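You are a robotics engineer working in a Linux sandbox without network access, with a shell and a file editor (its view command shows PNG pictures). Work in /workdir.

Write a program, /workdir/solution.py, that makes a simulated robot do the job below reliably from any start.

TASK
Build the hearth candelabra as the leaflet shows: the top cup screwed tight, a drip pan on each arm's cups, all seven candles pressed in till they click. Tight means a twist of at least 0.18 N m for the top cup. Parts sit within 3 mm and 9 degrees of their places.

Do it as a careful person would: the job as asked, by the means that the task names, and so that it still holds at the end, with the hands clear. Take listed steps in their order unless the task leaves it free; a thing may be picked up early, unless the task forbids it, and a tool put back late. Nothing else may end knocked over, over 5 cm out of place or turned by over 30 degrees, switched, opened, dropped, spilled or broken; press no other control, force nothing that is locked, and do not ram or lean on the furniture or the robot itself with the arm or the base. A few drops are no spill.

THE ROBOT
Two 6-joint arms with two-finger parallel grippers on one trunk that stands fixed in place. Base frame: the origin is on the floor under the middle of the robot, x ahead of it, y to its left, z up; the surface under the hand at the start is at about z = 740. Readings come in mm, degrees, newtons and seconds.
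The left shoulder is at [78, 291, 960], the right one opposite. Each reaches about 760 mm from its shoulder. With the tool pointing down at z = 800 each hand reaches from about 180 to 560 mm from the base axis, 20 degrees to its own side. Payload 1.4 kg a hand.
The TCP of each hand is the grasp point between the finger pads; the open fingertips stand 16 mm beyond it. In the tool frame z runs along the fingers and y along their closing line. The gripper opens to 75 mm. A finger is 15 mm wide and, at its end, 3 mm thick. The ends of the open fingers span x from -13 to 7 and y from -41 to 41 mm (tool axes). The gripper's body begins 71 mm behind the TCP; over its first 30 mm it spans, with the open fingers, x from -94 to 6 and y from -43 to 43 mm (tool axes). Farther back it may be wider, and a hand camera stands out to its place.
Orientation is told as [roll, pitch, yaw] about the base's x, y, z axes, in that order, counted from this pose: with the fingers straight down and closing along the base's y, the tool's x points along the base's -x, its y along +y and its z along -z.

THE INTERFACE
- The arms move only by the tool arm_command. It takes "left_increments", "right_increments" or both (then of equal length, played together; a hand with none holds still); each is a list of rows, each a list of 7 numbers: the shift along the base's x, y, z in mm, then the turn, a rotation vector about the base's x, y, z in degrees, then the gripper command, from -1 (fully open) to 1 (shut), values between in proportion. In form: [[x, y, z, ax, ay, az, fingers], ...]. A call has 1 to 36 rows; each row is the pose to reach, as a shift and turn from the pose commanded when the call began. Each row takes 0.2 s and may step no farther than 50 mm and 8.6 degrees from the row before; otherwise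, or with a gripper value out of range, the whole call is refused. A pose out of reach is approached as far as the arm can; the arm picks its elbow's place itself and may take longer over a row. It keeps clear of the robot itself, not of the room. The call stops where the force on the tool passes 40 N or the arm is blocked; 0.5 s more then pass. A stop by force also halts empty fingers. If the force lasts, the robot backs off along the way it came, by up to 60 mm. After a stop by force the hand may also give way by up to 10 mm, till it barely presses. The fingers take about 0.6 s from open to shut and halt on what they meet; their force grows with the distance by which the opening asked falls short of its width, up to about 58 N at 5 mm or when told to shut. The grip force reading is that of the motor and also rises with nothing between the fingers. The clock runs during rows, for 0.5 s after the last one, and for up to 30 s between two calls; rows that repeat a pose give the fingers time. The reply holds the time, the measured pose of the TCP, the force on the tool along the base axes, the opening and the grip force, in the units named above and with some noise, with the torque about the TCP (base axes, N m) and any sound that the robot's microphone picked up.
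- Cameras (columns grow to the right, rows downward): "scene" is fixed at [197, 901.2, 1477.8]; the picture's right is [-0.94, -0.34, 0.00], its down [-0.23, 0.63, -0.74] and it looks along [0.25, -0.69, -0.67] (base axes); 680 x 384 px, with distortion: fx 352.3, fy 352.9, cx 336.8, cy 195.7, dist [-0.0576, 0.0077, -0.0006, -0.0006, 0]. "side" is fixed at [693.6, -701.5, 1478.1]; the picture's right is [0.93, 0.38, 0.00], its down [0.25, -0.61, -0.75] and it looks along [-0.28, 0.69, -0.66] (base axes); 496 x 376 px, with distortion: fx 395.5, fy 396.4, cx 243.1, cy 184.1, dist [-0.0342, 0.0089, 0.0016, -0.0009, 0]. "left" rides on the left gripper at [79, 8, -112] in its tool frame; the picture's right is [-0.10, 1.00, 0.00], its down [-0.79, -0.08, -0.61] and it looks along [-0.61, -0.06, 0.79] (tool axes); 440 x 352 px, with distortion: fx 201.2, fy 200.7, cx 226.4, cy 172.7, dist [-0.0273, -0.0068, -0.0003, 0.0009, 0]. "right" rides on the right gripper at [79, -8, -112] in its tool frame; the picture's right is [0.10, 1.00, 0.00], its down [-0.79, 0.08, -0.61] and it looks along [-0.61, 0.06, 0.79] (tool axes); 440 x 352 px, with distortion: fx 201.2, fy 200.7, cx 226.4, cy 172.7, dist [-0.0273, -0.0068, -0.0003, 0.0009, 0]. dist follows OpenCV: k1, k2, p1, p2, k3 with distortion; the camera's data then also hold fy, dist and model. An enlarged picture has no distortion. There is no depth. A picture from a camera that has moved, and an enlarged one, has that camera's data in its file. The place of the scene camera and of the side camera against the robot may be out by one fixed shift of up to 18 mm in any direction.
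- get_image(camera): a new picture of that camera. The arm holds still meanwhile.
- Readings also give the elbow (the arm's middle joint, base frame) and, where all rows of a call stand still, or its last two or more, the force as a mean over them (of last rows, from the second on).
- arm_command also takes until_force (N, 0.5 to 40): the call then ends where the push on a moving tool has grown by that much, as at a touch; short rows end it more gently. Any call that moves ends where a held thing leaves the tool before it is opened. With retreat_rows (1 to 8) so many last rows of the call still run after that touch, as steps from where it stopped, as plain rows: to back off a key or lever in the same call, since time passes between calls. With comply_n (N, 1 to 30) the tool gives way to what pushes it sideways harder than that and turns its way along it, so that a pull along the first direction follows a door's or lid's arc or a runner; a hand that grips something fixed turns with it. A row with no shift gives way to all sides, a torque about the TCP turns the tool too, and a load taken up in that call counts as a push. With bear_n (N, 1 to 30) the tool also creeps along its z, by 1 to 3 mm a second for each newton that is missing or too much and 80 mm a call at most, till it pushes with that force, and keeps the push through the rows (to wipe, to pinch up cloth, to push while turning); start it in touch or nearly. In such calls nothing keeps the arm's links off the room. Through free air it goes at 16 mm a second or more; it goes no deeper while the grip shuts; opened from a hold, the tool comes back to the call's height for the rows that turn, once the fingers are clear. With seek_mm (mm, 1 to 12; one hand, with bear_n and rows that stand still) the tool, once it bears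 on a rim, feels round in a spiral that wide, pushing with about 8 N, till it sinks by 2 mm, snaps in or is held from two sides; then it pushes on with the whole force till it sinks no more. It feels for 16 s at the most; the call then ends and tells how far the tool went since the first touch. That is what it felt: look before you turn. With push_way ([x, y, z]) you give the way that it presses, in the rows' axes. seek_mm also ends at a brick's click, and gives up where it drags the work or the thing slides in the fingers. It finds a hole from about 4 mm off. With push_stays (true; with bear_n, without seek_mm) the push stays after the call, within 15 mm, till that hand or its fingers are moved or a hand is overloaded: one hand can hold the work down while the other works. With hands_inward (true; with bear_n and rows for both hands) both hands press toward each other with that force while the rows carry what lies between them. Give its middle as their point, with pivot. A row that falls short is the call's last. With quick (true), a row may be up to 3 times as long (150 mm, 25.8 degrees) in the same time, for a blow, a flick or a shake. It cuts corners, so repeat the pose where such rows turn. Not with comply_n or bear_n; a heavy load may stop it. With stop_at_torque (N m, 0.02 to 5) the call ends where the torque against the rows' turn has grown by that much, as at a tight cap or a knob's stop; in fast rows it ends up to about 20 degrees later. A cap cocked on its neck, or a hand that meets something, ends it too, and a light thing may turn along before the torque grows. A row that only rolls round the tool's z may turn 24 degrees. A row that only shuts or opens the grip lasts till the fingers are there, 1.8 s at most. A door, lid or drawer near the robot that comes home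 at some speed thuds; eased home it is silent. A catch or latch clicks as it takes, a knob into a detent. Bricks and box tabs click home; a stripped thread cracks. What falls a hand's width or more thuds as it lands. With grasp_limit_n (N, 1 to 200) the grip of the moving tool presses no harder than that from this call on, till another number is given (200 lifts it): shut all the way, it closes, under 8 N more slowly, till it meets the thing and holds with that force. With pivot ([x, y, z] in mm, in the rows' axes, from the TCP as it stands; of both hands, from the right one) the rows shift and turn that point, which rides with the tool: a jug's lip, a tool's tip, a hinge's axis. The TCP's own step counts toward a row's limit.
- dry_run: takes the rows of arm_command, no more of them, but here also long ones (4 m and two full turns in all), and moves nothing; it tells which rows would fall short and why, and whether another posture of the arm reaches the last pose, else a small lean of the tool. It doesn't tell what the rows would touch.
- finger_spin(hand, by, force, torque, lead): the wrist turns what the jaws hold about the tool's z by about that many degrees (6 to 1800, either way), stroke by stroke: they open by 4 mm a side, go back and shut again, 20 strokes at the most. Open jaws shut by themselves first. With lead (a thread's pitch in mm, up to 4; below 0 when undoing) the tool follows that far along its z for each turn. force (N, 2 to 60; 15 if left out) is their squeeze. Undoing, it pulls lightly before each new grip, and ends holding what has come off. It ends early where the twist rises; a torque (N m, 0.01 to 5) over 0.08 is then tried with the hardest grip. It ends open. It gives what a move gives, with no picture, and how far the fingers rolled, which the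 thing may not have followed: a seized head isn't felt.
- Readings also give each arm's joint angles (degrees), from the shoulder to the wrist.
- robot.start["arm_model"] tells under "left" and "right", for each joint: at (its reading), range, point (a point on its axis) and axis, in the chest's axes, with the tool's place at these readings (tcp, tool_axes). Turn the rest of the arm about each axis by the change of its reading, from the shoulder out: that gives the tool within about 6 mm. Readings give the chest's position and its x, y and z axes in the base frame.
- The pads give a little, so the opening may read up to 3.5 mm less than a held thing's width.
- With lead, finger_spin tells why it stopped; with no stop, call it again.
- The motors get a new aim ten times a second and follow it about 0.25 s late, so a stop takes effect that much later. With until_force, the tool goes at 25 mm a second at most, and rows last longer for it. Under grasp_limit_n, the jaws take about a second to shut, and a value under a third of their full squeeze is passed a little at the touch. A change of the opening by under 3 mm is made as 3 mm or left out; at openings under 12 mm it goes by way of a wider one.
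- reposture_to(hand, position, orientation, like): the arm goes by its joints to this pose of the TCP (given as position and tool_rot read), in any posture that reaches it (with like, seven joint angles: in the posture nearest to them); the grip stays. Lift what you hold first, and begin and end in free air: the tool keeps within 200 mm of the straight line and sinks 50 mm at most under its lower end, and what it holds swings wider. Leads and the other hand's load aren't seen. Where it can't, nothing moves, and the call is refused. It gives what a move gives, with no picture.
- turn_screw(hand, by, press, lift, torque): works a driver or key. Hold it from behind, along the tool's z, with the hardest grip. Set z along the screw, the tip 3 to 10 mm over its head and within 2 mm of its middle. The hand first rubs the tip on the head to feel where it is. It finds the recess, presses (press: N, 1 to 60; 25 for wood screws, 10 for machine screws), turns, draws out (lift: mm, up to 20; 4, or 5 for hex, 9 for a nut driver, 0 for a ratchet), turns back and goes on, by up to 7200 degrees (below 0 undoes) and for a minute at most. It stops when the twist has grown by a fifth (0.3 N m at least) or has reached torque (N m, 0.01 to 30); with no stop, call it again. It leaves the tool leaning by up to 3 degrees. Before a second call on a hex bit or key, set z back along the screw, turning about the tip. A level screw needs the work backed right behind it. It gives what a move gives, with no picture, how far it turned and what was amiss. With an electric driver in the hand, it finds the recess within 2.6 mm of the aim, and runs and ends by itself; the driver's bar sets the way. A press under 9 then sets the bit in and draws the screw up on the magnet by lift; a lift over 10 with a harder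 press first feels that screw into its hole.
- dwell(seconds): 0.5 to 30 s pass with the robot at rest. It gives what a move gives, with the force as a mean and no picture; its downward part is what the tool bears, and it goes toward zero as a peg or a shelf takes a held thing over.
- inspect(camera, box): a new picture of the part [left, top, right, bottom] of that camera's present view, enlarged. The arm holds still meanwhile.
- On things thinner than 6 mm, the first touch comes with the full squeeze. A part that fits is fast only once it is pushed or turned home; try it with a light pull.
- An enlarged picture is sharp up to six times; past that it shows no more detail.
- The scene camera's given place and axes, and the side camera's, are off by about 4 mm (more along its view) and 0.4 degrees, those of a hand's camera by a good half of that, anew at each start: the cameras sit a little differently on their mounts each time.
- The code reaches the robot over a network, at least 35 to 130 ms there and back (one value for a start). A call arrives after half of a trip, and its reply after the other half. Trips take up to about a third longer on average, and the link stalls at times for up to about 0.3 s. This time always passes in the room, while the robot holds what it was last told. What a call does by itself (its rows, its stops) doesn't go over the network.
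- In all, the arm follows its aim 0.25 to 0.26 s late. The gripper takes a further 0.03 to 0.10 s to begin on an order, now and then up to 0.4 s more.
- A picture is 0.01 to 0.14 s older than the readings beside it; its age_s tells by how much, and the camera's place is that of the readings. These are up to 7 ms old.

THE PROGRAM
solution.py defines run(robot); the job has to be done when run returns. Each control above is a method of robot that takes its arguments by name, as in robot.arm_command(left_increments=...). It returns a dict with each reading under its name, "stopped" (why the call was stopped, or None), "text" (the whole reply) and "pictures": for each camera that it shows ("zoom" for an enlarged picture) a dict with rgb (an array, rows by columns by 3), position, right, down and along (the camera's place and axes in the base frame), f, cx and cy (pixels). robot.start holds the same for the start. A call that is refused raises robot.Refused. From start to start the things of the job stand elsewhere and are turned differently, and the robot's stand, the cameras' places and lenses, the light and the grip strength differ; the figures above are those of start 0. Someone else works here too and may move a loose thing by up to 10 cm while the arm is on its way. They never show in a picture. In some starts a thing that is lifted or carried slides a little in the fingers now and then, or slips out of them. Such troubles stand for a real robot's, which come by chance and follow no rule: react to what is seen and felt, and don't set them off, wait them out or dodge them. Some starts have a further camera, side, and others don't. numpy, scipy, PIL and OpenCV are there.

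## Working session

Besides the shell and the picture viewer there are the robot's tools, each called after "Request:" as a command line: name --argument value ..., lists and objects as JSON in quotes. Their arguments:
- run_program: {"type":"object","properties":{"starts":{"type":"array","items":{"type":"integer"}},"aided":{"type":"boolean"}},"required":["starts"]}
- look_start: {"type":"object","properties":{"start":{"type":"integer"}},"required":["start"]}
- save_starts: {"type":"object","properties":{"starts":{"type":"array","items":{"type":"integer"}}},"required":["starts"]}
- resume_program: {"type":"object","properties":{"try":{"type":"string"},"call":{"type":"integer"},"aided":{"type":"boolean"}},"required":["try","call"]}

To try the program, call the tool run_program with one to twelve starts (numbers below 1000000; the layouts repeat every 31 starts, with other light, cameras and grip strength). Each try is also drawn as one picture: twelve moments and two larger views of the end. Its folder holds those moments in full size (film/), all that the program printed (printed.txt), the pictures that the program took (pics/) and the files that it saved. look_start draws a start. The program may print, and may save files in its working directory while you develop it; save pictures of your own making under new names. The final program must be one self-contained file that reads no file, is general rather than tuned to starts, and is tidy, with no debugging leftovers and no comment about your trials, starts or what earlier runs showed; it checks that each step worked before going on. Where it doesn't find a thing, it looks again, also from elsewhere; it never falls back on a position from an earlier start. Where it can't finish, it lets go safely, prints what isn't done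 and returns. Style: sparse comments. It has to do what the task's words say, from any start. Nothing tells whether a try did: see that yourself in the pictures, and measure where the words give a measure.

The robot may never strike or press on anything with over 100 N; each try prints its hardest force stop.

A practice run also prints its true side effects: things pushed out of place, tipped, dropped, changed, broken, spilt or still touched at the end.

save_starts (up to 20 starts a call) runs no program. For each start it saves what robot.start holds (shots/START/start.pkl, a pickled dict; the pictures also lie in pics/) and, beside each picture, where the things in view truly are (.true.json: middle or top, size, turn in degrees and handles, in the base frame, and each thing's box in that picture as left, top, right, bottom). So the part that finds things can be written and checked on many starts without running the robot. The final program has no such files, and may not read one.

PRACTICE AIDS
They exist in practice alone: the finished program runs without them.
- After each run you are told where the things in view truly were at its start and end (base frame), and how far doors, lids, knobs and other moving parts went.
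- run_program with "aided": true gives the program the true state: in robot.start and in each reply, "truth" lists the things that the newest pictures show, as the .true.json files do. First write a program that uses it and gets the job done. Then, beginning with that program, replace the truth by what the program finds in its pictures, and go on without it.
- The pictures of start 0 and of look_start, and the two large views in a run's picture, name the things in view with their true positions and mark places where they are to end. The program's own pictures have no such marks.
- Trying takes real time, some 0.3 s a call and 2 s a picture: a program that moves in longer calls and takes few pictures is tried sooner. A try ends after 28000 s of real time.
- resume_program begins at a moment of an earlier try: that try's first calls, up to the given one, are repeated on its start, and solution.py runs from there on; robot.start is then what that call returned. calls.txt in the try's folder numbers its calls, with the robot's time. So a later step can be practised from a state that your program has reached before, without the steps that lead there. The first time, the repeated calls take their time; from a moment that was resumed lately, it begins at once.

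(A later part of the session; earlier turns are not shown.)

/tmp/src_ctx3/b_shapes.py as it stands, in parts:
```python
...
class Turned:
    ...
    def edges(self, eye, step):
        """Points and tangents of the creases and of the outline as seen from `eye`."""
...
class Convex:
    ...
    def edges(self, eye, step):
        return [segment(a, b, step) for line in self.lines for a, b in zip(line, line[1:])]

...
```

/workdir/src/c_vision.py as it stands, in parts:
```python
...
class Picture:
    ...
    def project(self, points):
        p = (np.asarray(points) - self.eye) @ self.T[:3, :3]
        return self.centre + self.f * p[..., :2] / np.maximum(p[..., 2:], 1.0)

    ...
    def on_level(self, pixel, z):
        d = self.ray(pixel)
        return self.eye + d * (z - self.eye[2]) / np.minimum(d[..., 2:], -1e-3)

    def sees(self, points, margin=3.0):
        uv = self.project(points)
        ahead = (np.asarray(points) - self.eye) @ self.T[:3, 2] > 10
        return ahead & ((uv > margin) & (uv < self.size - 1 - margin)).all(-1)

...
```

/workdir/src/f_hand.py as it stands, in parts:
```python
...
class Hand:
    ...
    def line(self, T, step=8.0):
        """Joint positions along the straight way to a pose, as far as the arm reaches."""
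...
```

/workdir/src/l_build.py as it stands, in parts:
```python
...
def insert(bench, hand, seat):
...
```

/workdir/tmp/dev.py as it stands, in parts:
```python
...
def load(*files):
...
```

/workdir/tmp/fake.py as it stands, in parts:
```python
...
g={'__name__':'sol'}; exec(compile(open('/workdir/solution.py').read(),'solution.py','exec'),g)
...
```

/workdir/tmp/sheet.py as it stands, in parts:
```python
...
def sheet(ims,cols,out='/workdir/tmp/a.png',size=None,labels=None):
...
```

```bash
cd /workdir && cat tmp/calls.py; python3 - <<'P'
import pickle,numpy as np
np.set_printoptions(precision=1,suppress=True,linewidth=200)
calls,fits=pickle.load(open('runs/026_start0/log.pkl','rb'))
for n,name,k,r in calls:
    if 380<=n<=397 and name not in('inspect','get_image'):
        rows=k.get('left_increments')
        print(n,name,round(r['t'],1),len(rows) if rows else k, np.array(rows[-1]) if rows else '', r['left_position'],r['left_tool_rot'],r['left_joint angles'],r['stopped'])
        if n in (388,390): print(np.array(rows)); print(r['text'][:900])
P
```

```text
from fits import *
run=rundir(sys.argv[1]); calls,fits=getfits(run); a,b=int(sys.argv[2]),int(sys.argv[3])
for n,name,k,r in calls:
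    if a<=n<=b and 't' in r and 'left_position' in r:
        h='left' if 'left_increments' in k or k.get('hand')=='left' else 'right'
        rows=k.get(h+'_increments',[[0]*7])
        T=pose(r[h+'_position'],Rotation.from_euler('xyz',r[h+'_tool_rot'],degrees=True).as_matrix()@TOOL_DOWN)
        print(n,name[:6],h[0],len(rows),np.array(rows[-1][:3]).round(1),'p',r[h+'_position'],'q',joints_for(h,T).round(1),'F',r[h+'_contact_force'],'w',r[h+'_gripper_width'],r['stopped'] or '',{x:y for x,y in k.items() if 'incr' not in x and x!='quick'} or '')
381 arm_command 788.8 4 [-1.6 -0.7  2.2  0.1  0.2 -0.3  1. ] [314.5, -48.2, 929.3] [-1.8, -0.2, -168.0] [59.5, 34.8, 0.0, 70.6, 76.4, 90.4, -108.4] None
382 arm_command 790.1 3 [-1.1  1.  -1.4  0.2  0.3  0.1  1. ] [314.4, -48.2, 929.3] [-1.9, -0.3, -168.0] [59.5, 34.8, 0.0, 70.6, 76.5, 90.3, -108.4] None
383 arm_command 791.5 3 [ 0.   0.   0.   0.   0.   0.  -0.3] [314.3, -48.2, 929.4] [-1.9, -0.3, -168.0] [59.5, 34.8, 0.0, 70.6, 76.5, 90.3, -108.4] None
384 arm_command 792.8 3 [ 0.   0.   0.   0.   0.   0.  -0.4] [314.5, -48.2, 929.5] [-1.9, -0.3, -167.9] [59.5, 34.8, 0.0, 70.5, 76.5, 90.3, -108.4] None
385 arm_command 794.2 12 [  2.3  -0.4  22.6  -0.2  -2.4 160.4  -0.4] [314.7, -48.3, 949.9] [-1.1, 0.9, -125.9] [59.3, 44.0, 0.0, 50.7, 86.6, 90.4, -66.6] None
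386 arm_command 795.1 8 [-4.4 -0.1 -6.3  1.1 -0.  65.5 -0.4] [314.8, -45.3, 950.8] [-0.5, 0.6, -116.2] [58.6, 44.7, 0.0, 49.4, 86.7, 90.3, -57.6] None
387 arm_command 798.3 3 [0. 0. 0. 0. 0. 0. 1.] [314.6, -45.8, 949.8] [-0.4, 0.7, -114.7] [58.6, 45.0, 0.0, 48.9, 86.8, 90.4, -56.1] None
388 arm_command 799.5 8 [ -6.9   5.5 -11.1   6.1  -7.6 159.7   1. ] [314.3, -46.0, 949.9] [0.3, 0.0, -107.4] [58.2, 45.3, 0.0, 48.2, 86.3, 90.2, -49.2] stopped in row 2 (left hand): the torque grew by the amount asked; the commanded pose is now the measured one
[[ -0.9   0.7  -1.4   0.8  -0.9  20.    1. ]
 [ -1.7   1.4  -2.8   1.5  -1.9  39.9   1. ]
 [ -2.6   2.1  -4.2   2.3  -2.8  59.9   1. ]
 [ -3.4   2.8  -5.6   3.1  -3.8  79.9   1. ]
 [ -4.3   3.4  -7.    3.8  -4.7  99.8   1. ]
 [ -5.1   4.1  -8.4   4.6  -5.7 119.8   1. ]
 [ -6.    4.8  -9.7   5.3  -6.6 139.7   1. ]
 [ -6.9   5.5 -11.1   6.1  -7.6 159.7   1. ]]
t: 799.5
left_position: [314.3, -46.0, 949.9]
left_tool_rot: [0.3, 0.0, -107.4]
left_contact_force: [-0.3, -0.2, -0.1]
left_wrist_torque: [-0.01, 0.07, 0.05]
left_gripper_width: 26.0
left_finger_force: 18.5
left_joint angles: [58.2, 45.3, 0.0, 48.2, 86.3, 90.2, -49.2]
left_elbow: [168.9, 123.1, 1145.9]
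left hand out of reach, approached as far as the arm can: row 1 (row 1: joint 4 at its end (1 is at the shoulder); short by 2.0 mm and 8.0 degrees)
right_position: [247.9, -525.9, 994.7]
right_tool_rot: [-0.6, -17.9, -38.7]
right_contact_force: [-0.9, 0.0, 0.2]
right_wrist_torque: [0.01, 0.02, 0.03]
right_gripper_width: 68.2
right_finger_force: 0.1
right_joint angles: [-50.3, -2.2, 0.0, 102.9, 61.6, 87.0, -11.1]
right_elbow: [66.1, -308.1, 1224.0]
left joints allow a turn about the tool's z of: [60.0, -10.0]
chest position: [0.0, -0.1, 960.1]
chest axes: [[1.0, 0.0, 0.0], [0.0, 1.0, 0.0], 
389 arm_command 800.9 3 [ 0.   0.   0.   0.   0.   0.  -0.4] [314.8, -46.1, 949.9] [0.2, 0.1, -108.6] [58.2, 45.4, 0.0, 48.1, 86.4, 90.1, -50.4] None
390 arm_command 801.7 10 [-1.4 -3.7  1.3  1.6 -0.2 92.3 -0.4] [314.3, -45.9, 950.8] [0.3, 0.0, -106.5] [58.1, 45.5, 0.0, 47.7, 86.6, 90.2, -48.3] None
[[ 2.7  1.8 -1.8  3.2  0.5 13.  -0.4]
 [ 0.4  0.7 -2.2  3.   0.9 26.4 -0.4]
 [ 0.1  0.8 -2.3  3.   0.6 39.7 -0.4]
 [-0.3  1.1 -2.7  3.1  0.3 53.1 -0.4]
 [ 3.3 -4.   6.4  0.1 -0.3 66.5 -0.4]
 [ 3.  -3.8  6.  -0.  -0.3 79.8 -0.4]
 [ 2.7 -3.7  5.5 -0.1 -0.3 93.2 -0.4]
 [ 2.7 -3.7  5.5 -0.1 -0.3 93.2 -0.4]
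 [ 2.7 -3.7  5.5 -0.1 -0.3 93.2 -0.4]
 [-1.4 -3.7  1.3  1.6 -0.2 92.3 -0.4]]
t: 801.7
left_position: [314.3, -45.9, 950.8]
left_tool_rot: [0.3, 0.0, -106.5]
left_contact_force: [-2.4, 4.5, -2.1]
left_wrist_torque: [-0.04, -0.02, -0.04]
left_gripper_width: 53.8
left_finger_force: 0.1
left_joint angles: [58.1, 45.5, 0.0, 47.7, 86.6, 90.2, -48.3]
left_elbow: [170.0, 122.8, 1145.1]
left hand out of reach, approached as far as the arm can: row 1 (row 1: joint 4 at its end (1 is at the shoulder); short by 2.0 mm and 10.0 degrees)
right_position: [247.9, -525.9, 994.7]
right_tool_rot: [-0.6, -17.9, -38.7]
right_contact_force: [-0.4, -0.3, 0.1]
right_wrist_torque: [0.0, 0.02, -0.03]
right_gripper_width: 68.2
right_finger_force: 0.1
right_joint angles: [-50.3, -2.2, 0.0, 102.9, 61.6, 87.0, -11.1]
right_elbow: [66.1, -308.1, 1224.0]
left joints allow a turn about the tool's z of: [70.0, 0.0]
chest position: [0.0, -0.1, 960.1]
chest axes: [[1.0, 0.0, 0.0], [0.0, 1.0, 0.0], 
392 arm_command 803.3 8 [  1.1   0.6   0.1  -1.8  -0.6 -91.4  -0.4] [315.1, -44.5, 934.7] [-0.7, 0.4, -173.9] [59.1, 31.5, 0.0, 74.5, 74.4, 90.7, -114.8] None
393 arm_command 807.4 17 [ 0.   0.   0.  -0.   0.   0.  -0.4] [316.7, -50.8, 940.3] [1.1, 1.3, -176.5] [59.2, 30.5, 0.0, 75.1, 72.9, 90.6, -117.3] None
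394 arm_command 811.5 17 [ 0.   2.5 -3.4  0.9  0.8  0.8 -0.4] [316.4, -48.9, 938.0] [0.4, 0.7, -176.1] [59.1, 31.0, 0.0, 74.7, 73.6, 90.5, -117.0] None
395 arm_command 812.9 3 [0. 0. 0. 0. 0. 0. 1.] [315.5, -47.2, 937.8] [-0.1, 0.7, -176.1] [59.1, 31.0, 0.0, 74.7, 74.1, 90.6, -117.0] None
396 arm_command 813.7 5 [  1.7   0.5  -9.9  -0.1   0.1 -72.6   1. ] [315.5, -47.2, 937.8] [-0.1, 0.7, -176.1] [59.1, 31.0, 0.0, 74.7, 74.0, 90.6, -117.0] None
397 arm_command 814.8 2 [-0.  -0.  -0.1 -0.   0.1 -1.5  1. ] [314.7, -48.0, 938.0] [0.0, 0.7, -176.3] [59.2, 31.0, 0.0, 74.7, 74.0, 90.6, -117.1] None
```

View /workdir/tmp/a.png

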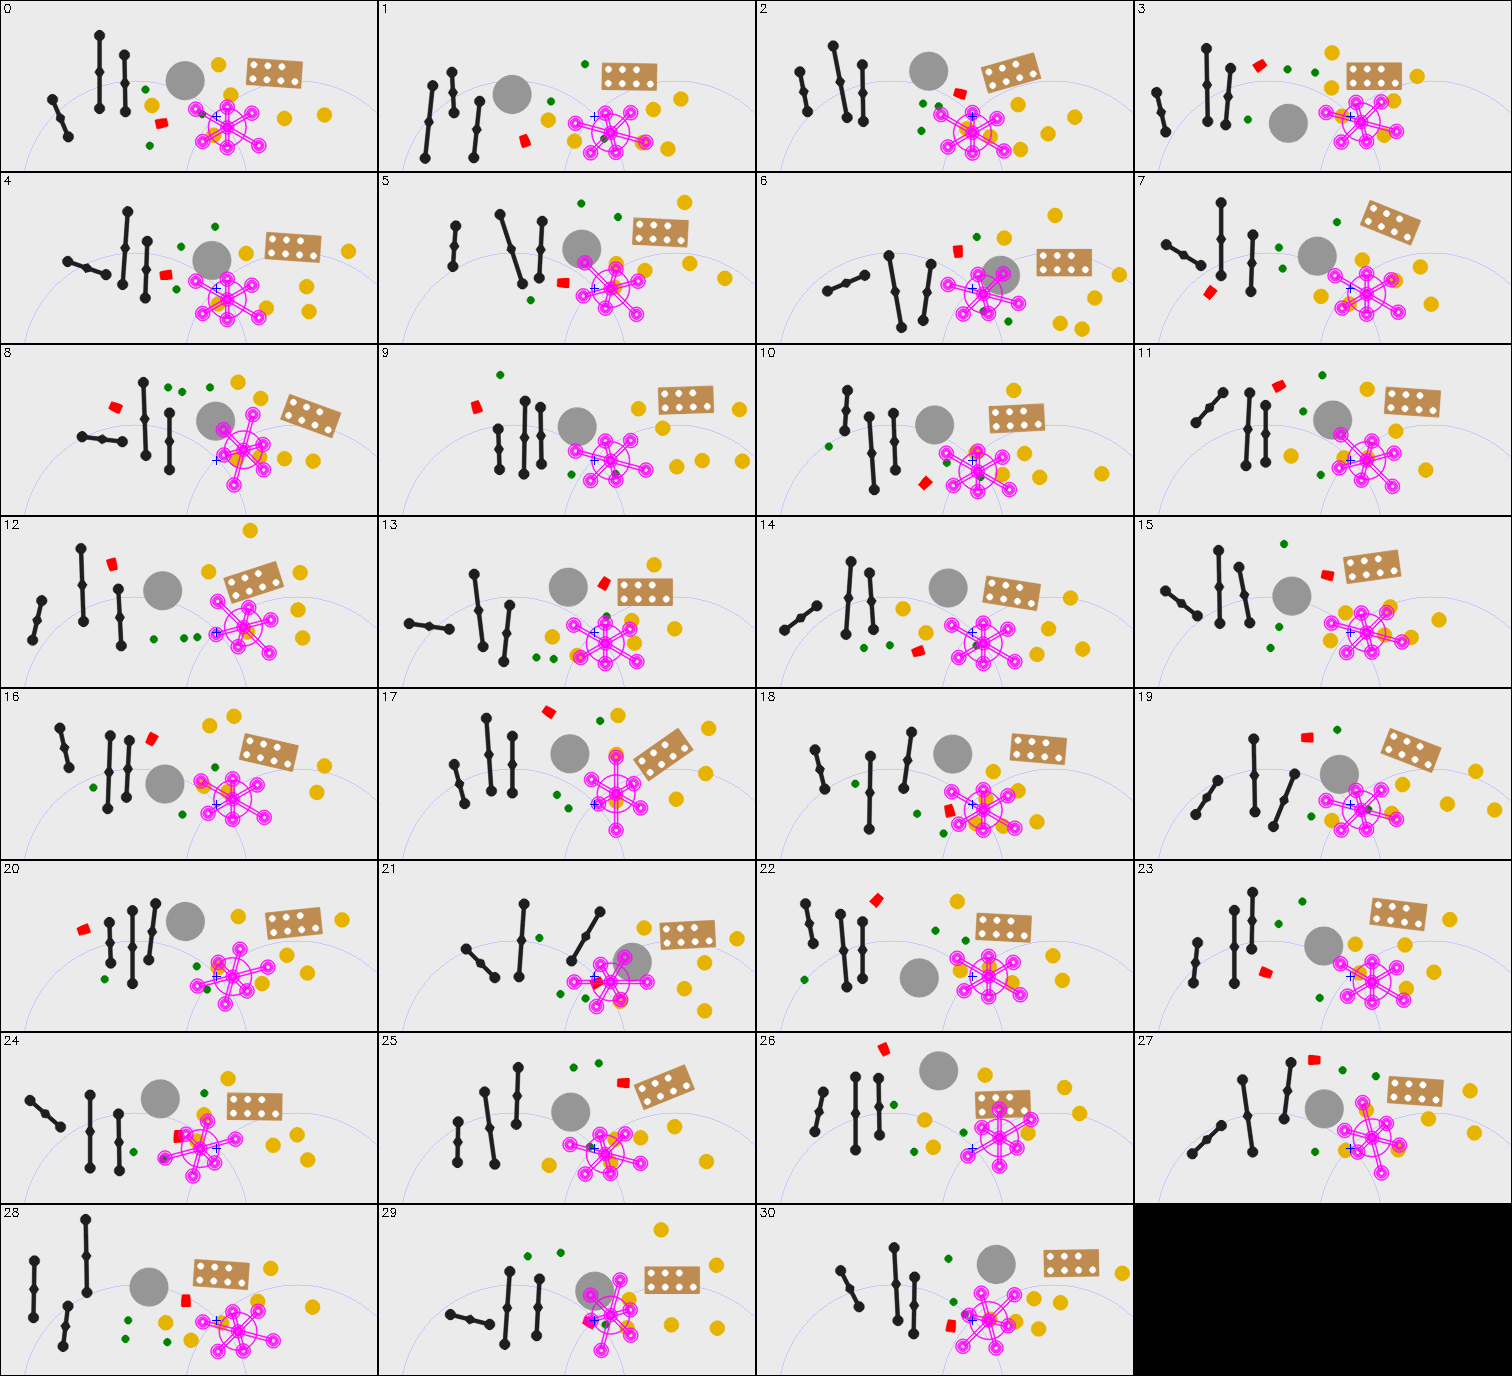

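```bash
cd /workdir
ls shots/0/pics; python3 - <<'P'
import json,glob
f=glob.glob('/workdir/shots/0/pics/*scene.true.json')[0]; d=json.load(open(f)); print(d.keys()); print(d['things'][0]); print(len(d['things']), set(t['name'] for t in d['things']))
P
cat tmp/ev.py tmp/sol.py tmp/fits.py
```

```text
000_left.json
000_left.png
000_left.true.json
000_right.json
000_right.png
000_right.true.json
000_scene.json
000_scene.png
000_scene.true.json
000_side.json
000_side.png
000_side.true.json
dict_keys(['time_s', 'things'])
{'name': 'candelabra foot', 'centre': [483.0, 116.0, 827.0], 'size': [140.0, 140.0, 174.0], 'yaw': 91.0, 'tilt': 0, 'foot_top_z': [740.0, 914.0], 'box': [313, 146, 358, 206]}
16 {'drip pan', 'top cup', 'candelabra foot', 'brass sleeve', 'long iron arm', 'short iron arm', 'medium iron arm', 'dinner candle'}
import sys,glob,re; sys.path.insert(0,'/workdir/tmp')
import fake,lay; g=fake.g; np=g['np']; cv2=g['cv2']
ims=[]
for run in sorted(glob.glob(f'/workdir/runs/{sys.argv[1]}*')):
    n=int(run.split('start')[1]); r=fake.R(n%31); g['REC']=g['Rec'](r)
    b=fake._un(sorted(glob.glob(run+'/snap_*.pkl'),key=lambda s:int(s.split('_')[-1][:-4]))[0]); t=g['Bench'](r); g['from_truth'](t,n)
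    E=[]
    for x in b.things:
        y=min(t.of(x.kind),key=lambda y:np.linalg.norm(y.middle-x.middle)); d=x.middle-y.middle
        ax=2 if x.kind.round else 0; per={g['FOOT']:60,g['CUP']:360}.get(x.kind,180)
        a=g['wrap'](g['bearing'](x.pose[:3,ax])-g['bearing'](y.pose[:3,ax]),per) if not(x.kind.round and x.upright) else 0
        E.append((x.kind.name,d,a))
    D=np.array([e[1] for e in E]); m=np.median(D,0)
    print(n,'shift',m.round(1),'worst',[(e[0],(e[1]-m).round(1),round(e[2],1)) for e in sorted(E,key=lambda e:-np.linalg.norm(e[1]-m))[:3]],'yaw',round(max(abs(e[2]) for e in E),1),len(E))
    im=lay.plan_view(g,b.things,n,.5); C=g['CELLS'][b.table]
    for p in C[::1]: 
        u=(int((800-p[1])*.5),int((780-p[0])*.5))
        if 0<=u[0]<700 and 0<=u[1]<320: im[u[1],u[0]]=(0,160,0)
    for T,h,_ in b.walls: cv2.line(im,(int((800-T[1,3]-25)*.5),int((780-T[0,3]+150)*.5)),(int((800-T[1,3]+25)*.5),int((780-T[0,3]+150)*.5)),(255,0,0),2)
    ims.append(im)
lay.grid(ims,2)
"""loads the dev build as globals"""
import sys,pickle
def loadsol(G,path='/workdir/solution.py'):
    exec(compile(open(path).read(),'solution.py','exec'),G)
    class R:
        Refused=Exception; start=pickle.load(open('/workdir/shots/0/start.pkl','rb'))
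    G['REC']=G['Rec'](R())
"""fits.py RUN n1 n2 ... | name : draws logged fits"""
from dev import *
load('src/a_geom.py','src/b_shapes.py','src/c_vision.py','src/d_parts.py')
KINDS={k.name:k for k in [v for v in list(globals().values()) if isinstance(v,Kind)]+ARMS}
def rundir(a): return sorted(glob.glob(f'/workdir/runs/{a}*'))[0] if not os.path.isdir(a) else a
def getfits(run):
    calls,fits=pickle.load(open(run+'/log.pkl','rb')); first=calls[0][0]
    return calls,fits
def picof(run,f):
    pic=Picture(readpic(picmap(run)[f['n']])); pic.T=f['cam']; return pic
@functools.lru_cache(None)
def picmap(run):
    calls,_=getfits(run); ns=[c[0] for c in calls if c[1] in('inspect','get_image')]
    fs=sorted((f for f in glob.glob(run+'/pics/*.png') if not os.path.basename(f).startswith('000')),key=lambda f:int(os.path.basename(f).split('_')[0]))
    return dict(zip(ns[::-1],fs[::-1]))
def solids_of(n): return KINDS[n].solids if n in KINDS else gripper_solids(75 if n=='gripper' else n[1])
def blockers_of(f): return [(solids_of(n),w) for n,w in f['blockers']]
if __name__=='__main__':
    run=rundir(sys.argv[1]); calls,fits=getfits(run)
    sel=[f for f in fits if str(f['n']) in sys.argv[2:] or f['name'] in sys.argv[2:] or (sys.argv[2]=='bad' and f['support']<.5)][:12]
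    k=1.5 if len(sel)<=4 else 1.2 if len(sel)<=6 else 1
    sheet([draw(picof(run,f),[(solids_of(f['name']),f['T'])],k,blockers_of(f)) for f in sel],2 if len(sel)<=4 else 3 if len(sel)<=9 else 4,labels=['%d %s %.2f'%(f['n'],f['name'],f['support']) for f in sel])
```

```bash
cd /workdir && cat > tmp/edges.py <<'E'
import sys; sys.path.insert(0,'/workdir/tmp')
import fake,pickle,json,numpy as np,cv2; g=fake.g; import sheet
out={}; ims=[]
for n in range(31):
    s=pickle.load(open(f'/workdir/shots/{n}/start.pkl','rb')); pic=g['Picture'](s['pictures']['scene'])
    th=json.load(open(f'/workdir/shots/{n}/pics/000_scene.true.json'))['things']
    raw=s['pictures']['scene']; K=np.array([[raw['f'],0,raw['cx']],[0,raw.get('fy',raw['f']),raw['cy']],[0,0,1]]); K2=K.copy(); K2[1,1]=K[0,0]
    d=[]
    for t in th:
        if t['name'] in('drip pan','brass sleeve'):
            b=t['box']; u=np.array([[(b[0]+b[2])/2,(b[1]+b[3])/2]],float)
            if raw.get('dist') is not None: u=cv2.undistortPoints(u[None],K,np.array(raw['dist'],float),None,K2)[0]
            d.append(np.array(t['centre'])-pic.on_level(u[0],t['centre'][2]))
    d=np.median(d,0)
    X,Y=np.meshgrid(np.arange(1000,100,-2.5),np.arange(950,-850,-2.5),indexing='ij'); P=np.dstack([X,Y,0*X+740])-d
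    top=g['sample'](pic.image,pic.project(P)).astype(np.uint8); ti=g['sample'](g['tints'](pic).astype(np.float32),pic.project(P))
    ref=np.median(ti[(abs(X-450)<120)&(abs(Y)<300)],0); m=(abs(ti[...,0]-ref[0])<.07)&(abs(ti[...,1]-ref[1])<.12)&(ti[...,2]-ref[2]>-.7)&pic.sees(P)
    m=g['morph'](m,cv2.MORPH_OPEN,2); b=g['blobs'](m)[0]; xs,ys=X[b[:,1],b[:,0]],Y[b[:,1],b[:,0]]
    near=np.median([xs[abs(ys-y)<10].min() for y in range(-300,300,40) if (abs(ys-y)<10).any()])
    out[n]=(near,ys.min(),ys.max(),xs.max()); print(n,out[n],d.round(0)[:2],min(t['centre'][0] for t in th))
    cv2.line(top,(0,int((1000-near)/2.5)),(720,int((1000-near)/2.5)),(255,0,0),1); ims.append(top)
pickle.dump(out,open('/workdir/tmp/edges.pkl','wb')); sheet.sheet(ims,4,size=(378,189),labels=range(31))
E
python3 tmp/edges.py
```

```text
0 (np.float64(210.0), np.float64(-565.0), np.float64(745.0), np.float64(1000.0)) [ -0. -12.] 242.0
1 (np.float64(157.5), np.float64(-515.0), np.float64(742.5), np.float64(837.5)) [-0. -3.] 230.0
2 (np.float64(207.5), np.float64(-492.5), np.float64(787.5), np.float64(895.0)) [-5.  7.] 228.0
3 (np.float64(207.5), np.float64(-437.5), np.float64(710.0), np.float64(887.5)) [11. -1.] 281.0Traceback (most recent call last):
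  File "/workdir/tmp/edges.py", line 11, in <module>
    b=t['box']; u=np.array([[(b[0]+b[2])/2,(b[1]+b[3])/2]],float)
      ~^^^^^^^
KeyError: 'box'
```

View /workdir/tmp/a.png

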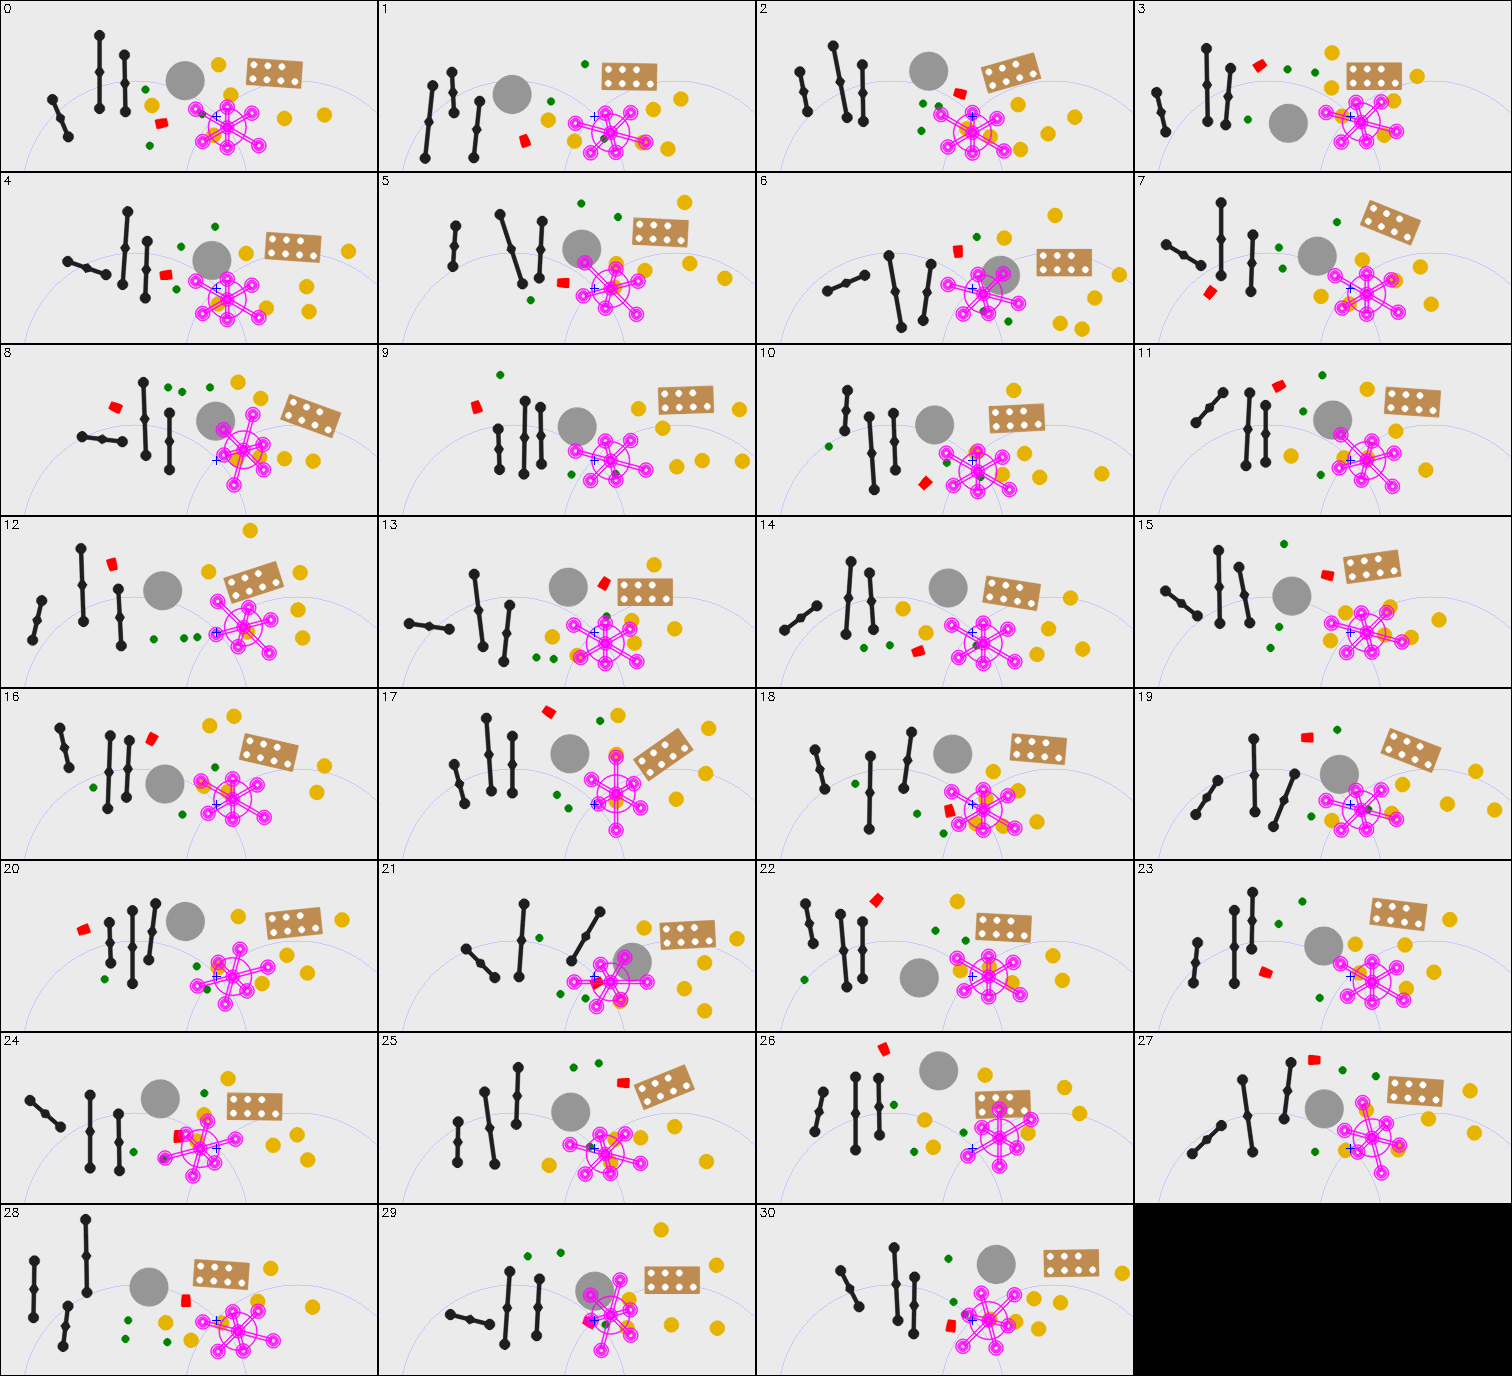

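```bash
cd /workdir && sed -i "s/if t\['name'\] in('drip pan','brass sleeve'):/if t['name'] in('drip pan','brass sleeve') and 'box' in t:/; s/print(n,out\[n\],/print(n,np.array(out[n]),/" tmp/edges.py && python3 tmp/edges.py
```

```text
0 [ 210. -565.  745. 1000.] [ -0. -12.] 242.0
1 [ 157.5 -515.   742.5  837.5] [-0. -3.] 230.0
2 [ 207.5 -492.5  787.5  895. ] [-5.  7.] 228.0
3 [ 207.5 -437.5  710.   887.5] [11. -1.] 281.0
4 [ 207.5 -652.5  652.5  892.5] [  5. -25.] 265.0
5 [ 255.  -602.5  702.5  957.5] [ 5. -0.] 307.0
6 [ 162.5 -702.5  602.5  840. ] [-14.   9.] 200.0
7 [ 262.5 -490.   785.   940. ] [-1. -5.] 292.0
8 [ 262.5 -700.   582.5  945. ] [-10.  -7.] 348.0
9 [ 252.5 -690.   580.   932.5] [3. 3.] 298.0
10 [ 207.5 -590.   692.5  902.5] [  2. -28.] 266.0
11 [ 262.5 -592.5  690.   945. ] [ -6. -12.] 297.0
12 [ 255.  -495.   790.   942.5] [ 9. -6.] 325.0
13 [ 210. -550.  735.  895.] [-17.  -9.] 252.0
14 [ 215.  -545.   735.   887.5] [-21. -11.] 269.0
15 [ 255.  -495.   797.5  947.5] [-4. -7.] 293.0
16 [ 307.5 -610.   692.5 1000. ] [ -2. -13.] 313.0
17 [ 305.  -592.5  685.   995. ] [-2. 14.] 336.0
18 [ 207.5 -612.5  692.5  905. ] [12. -7.] 243.0
19 [ 220.  -645.   630.   882.5] [-22. -26.] 291.0
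20 [ 255.  -640.   637.5  940. ] [9. 6.] 302.0
21 [ 210.  -685.   577.5  885. ] [-5. 18.] 223.0
22 [ 720.  -722.5  950.  1000. ] [-5.  5.] 327.0
23 [ 257.5 -542.5  737.5  942.5] [-5.  5.] 271.0
24 [ 212.5 -502.5  792.5  900. ] [15. -5.] 308.0
25 [ 260.  -590.   682.5  942.5] [-14.  27.] 288.0
26 [ 305.  -547.5  750.  1000. ] [-13.  -7.] 338.0
27 [ 260.  -590.   677.5  937.5] [-4. 28.] 338.0
28 [ 205.  -510.   800.   902.5] [-10.   3.] 270.0
29 [ 205.  -640.   647.5  897.5] [ 6. 10.] 322.0
30 [ 255.  -697.5  595.   947.5] [ -3. -11.] 319.0
```

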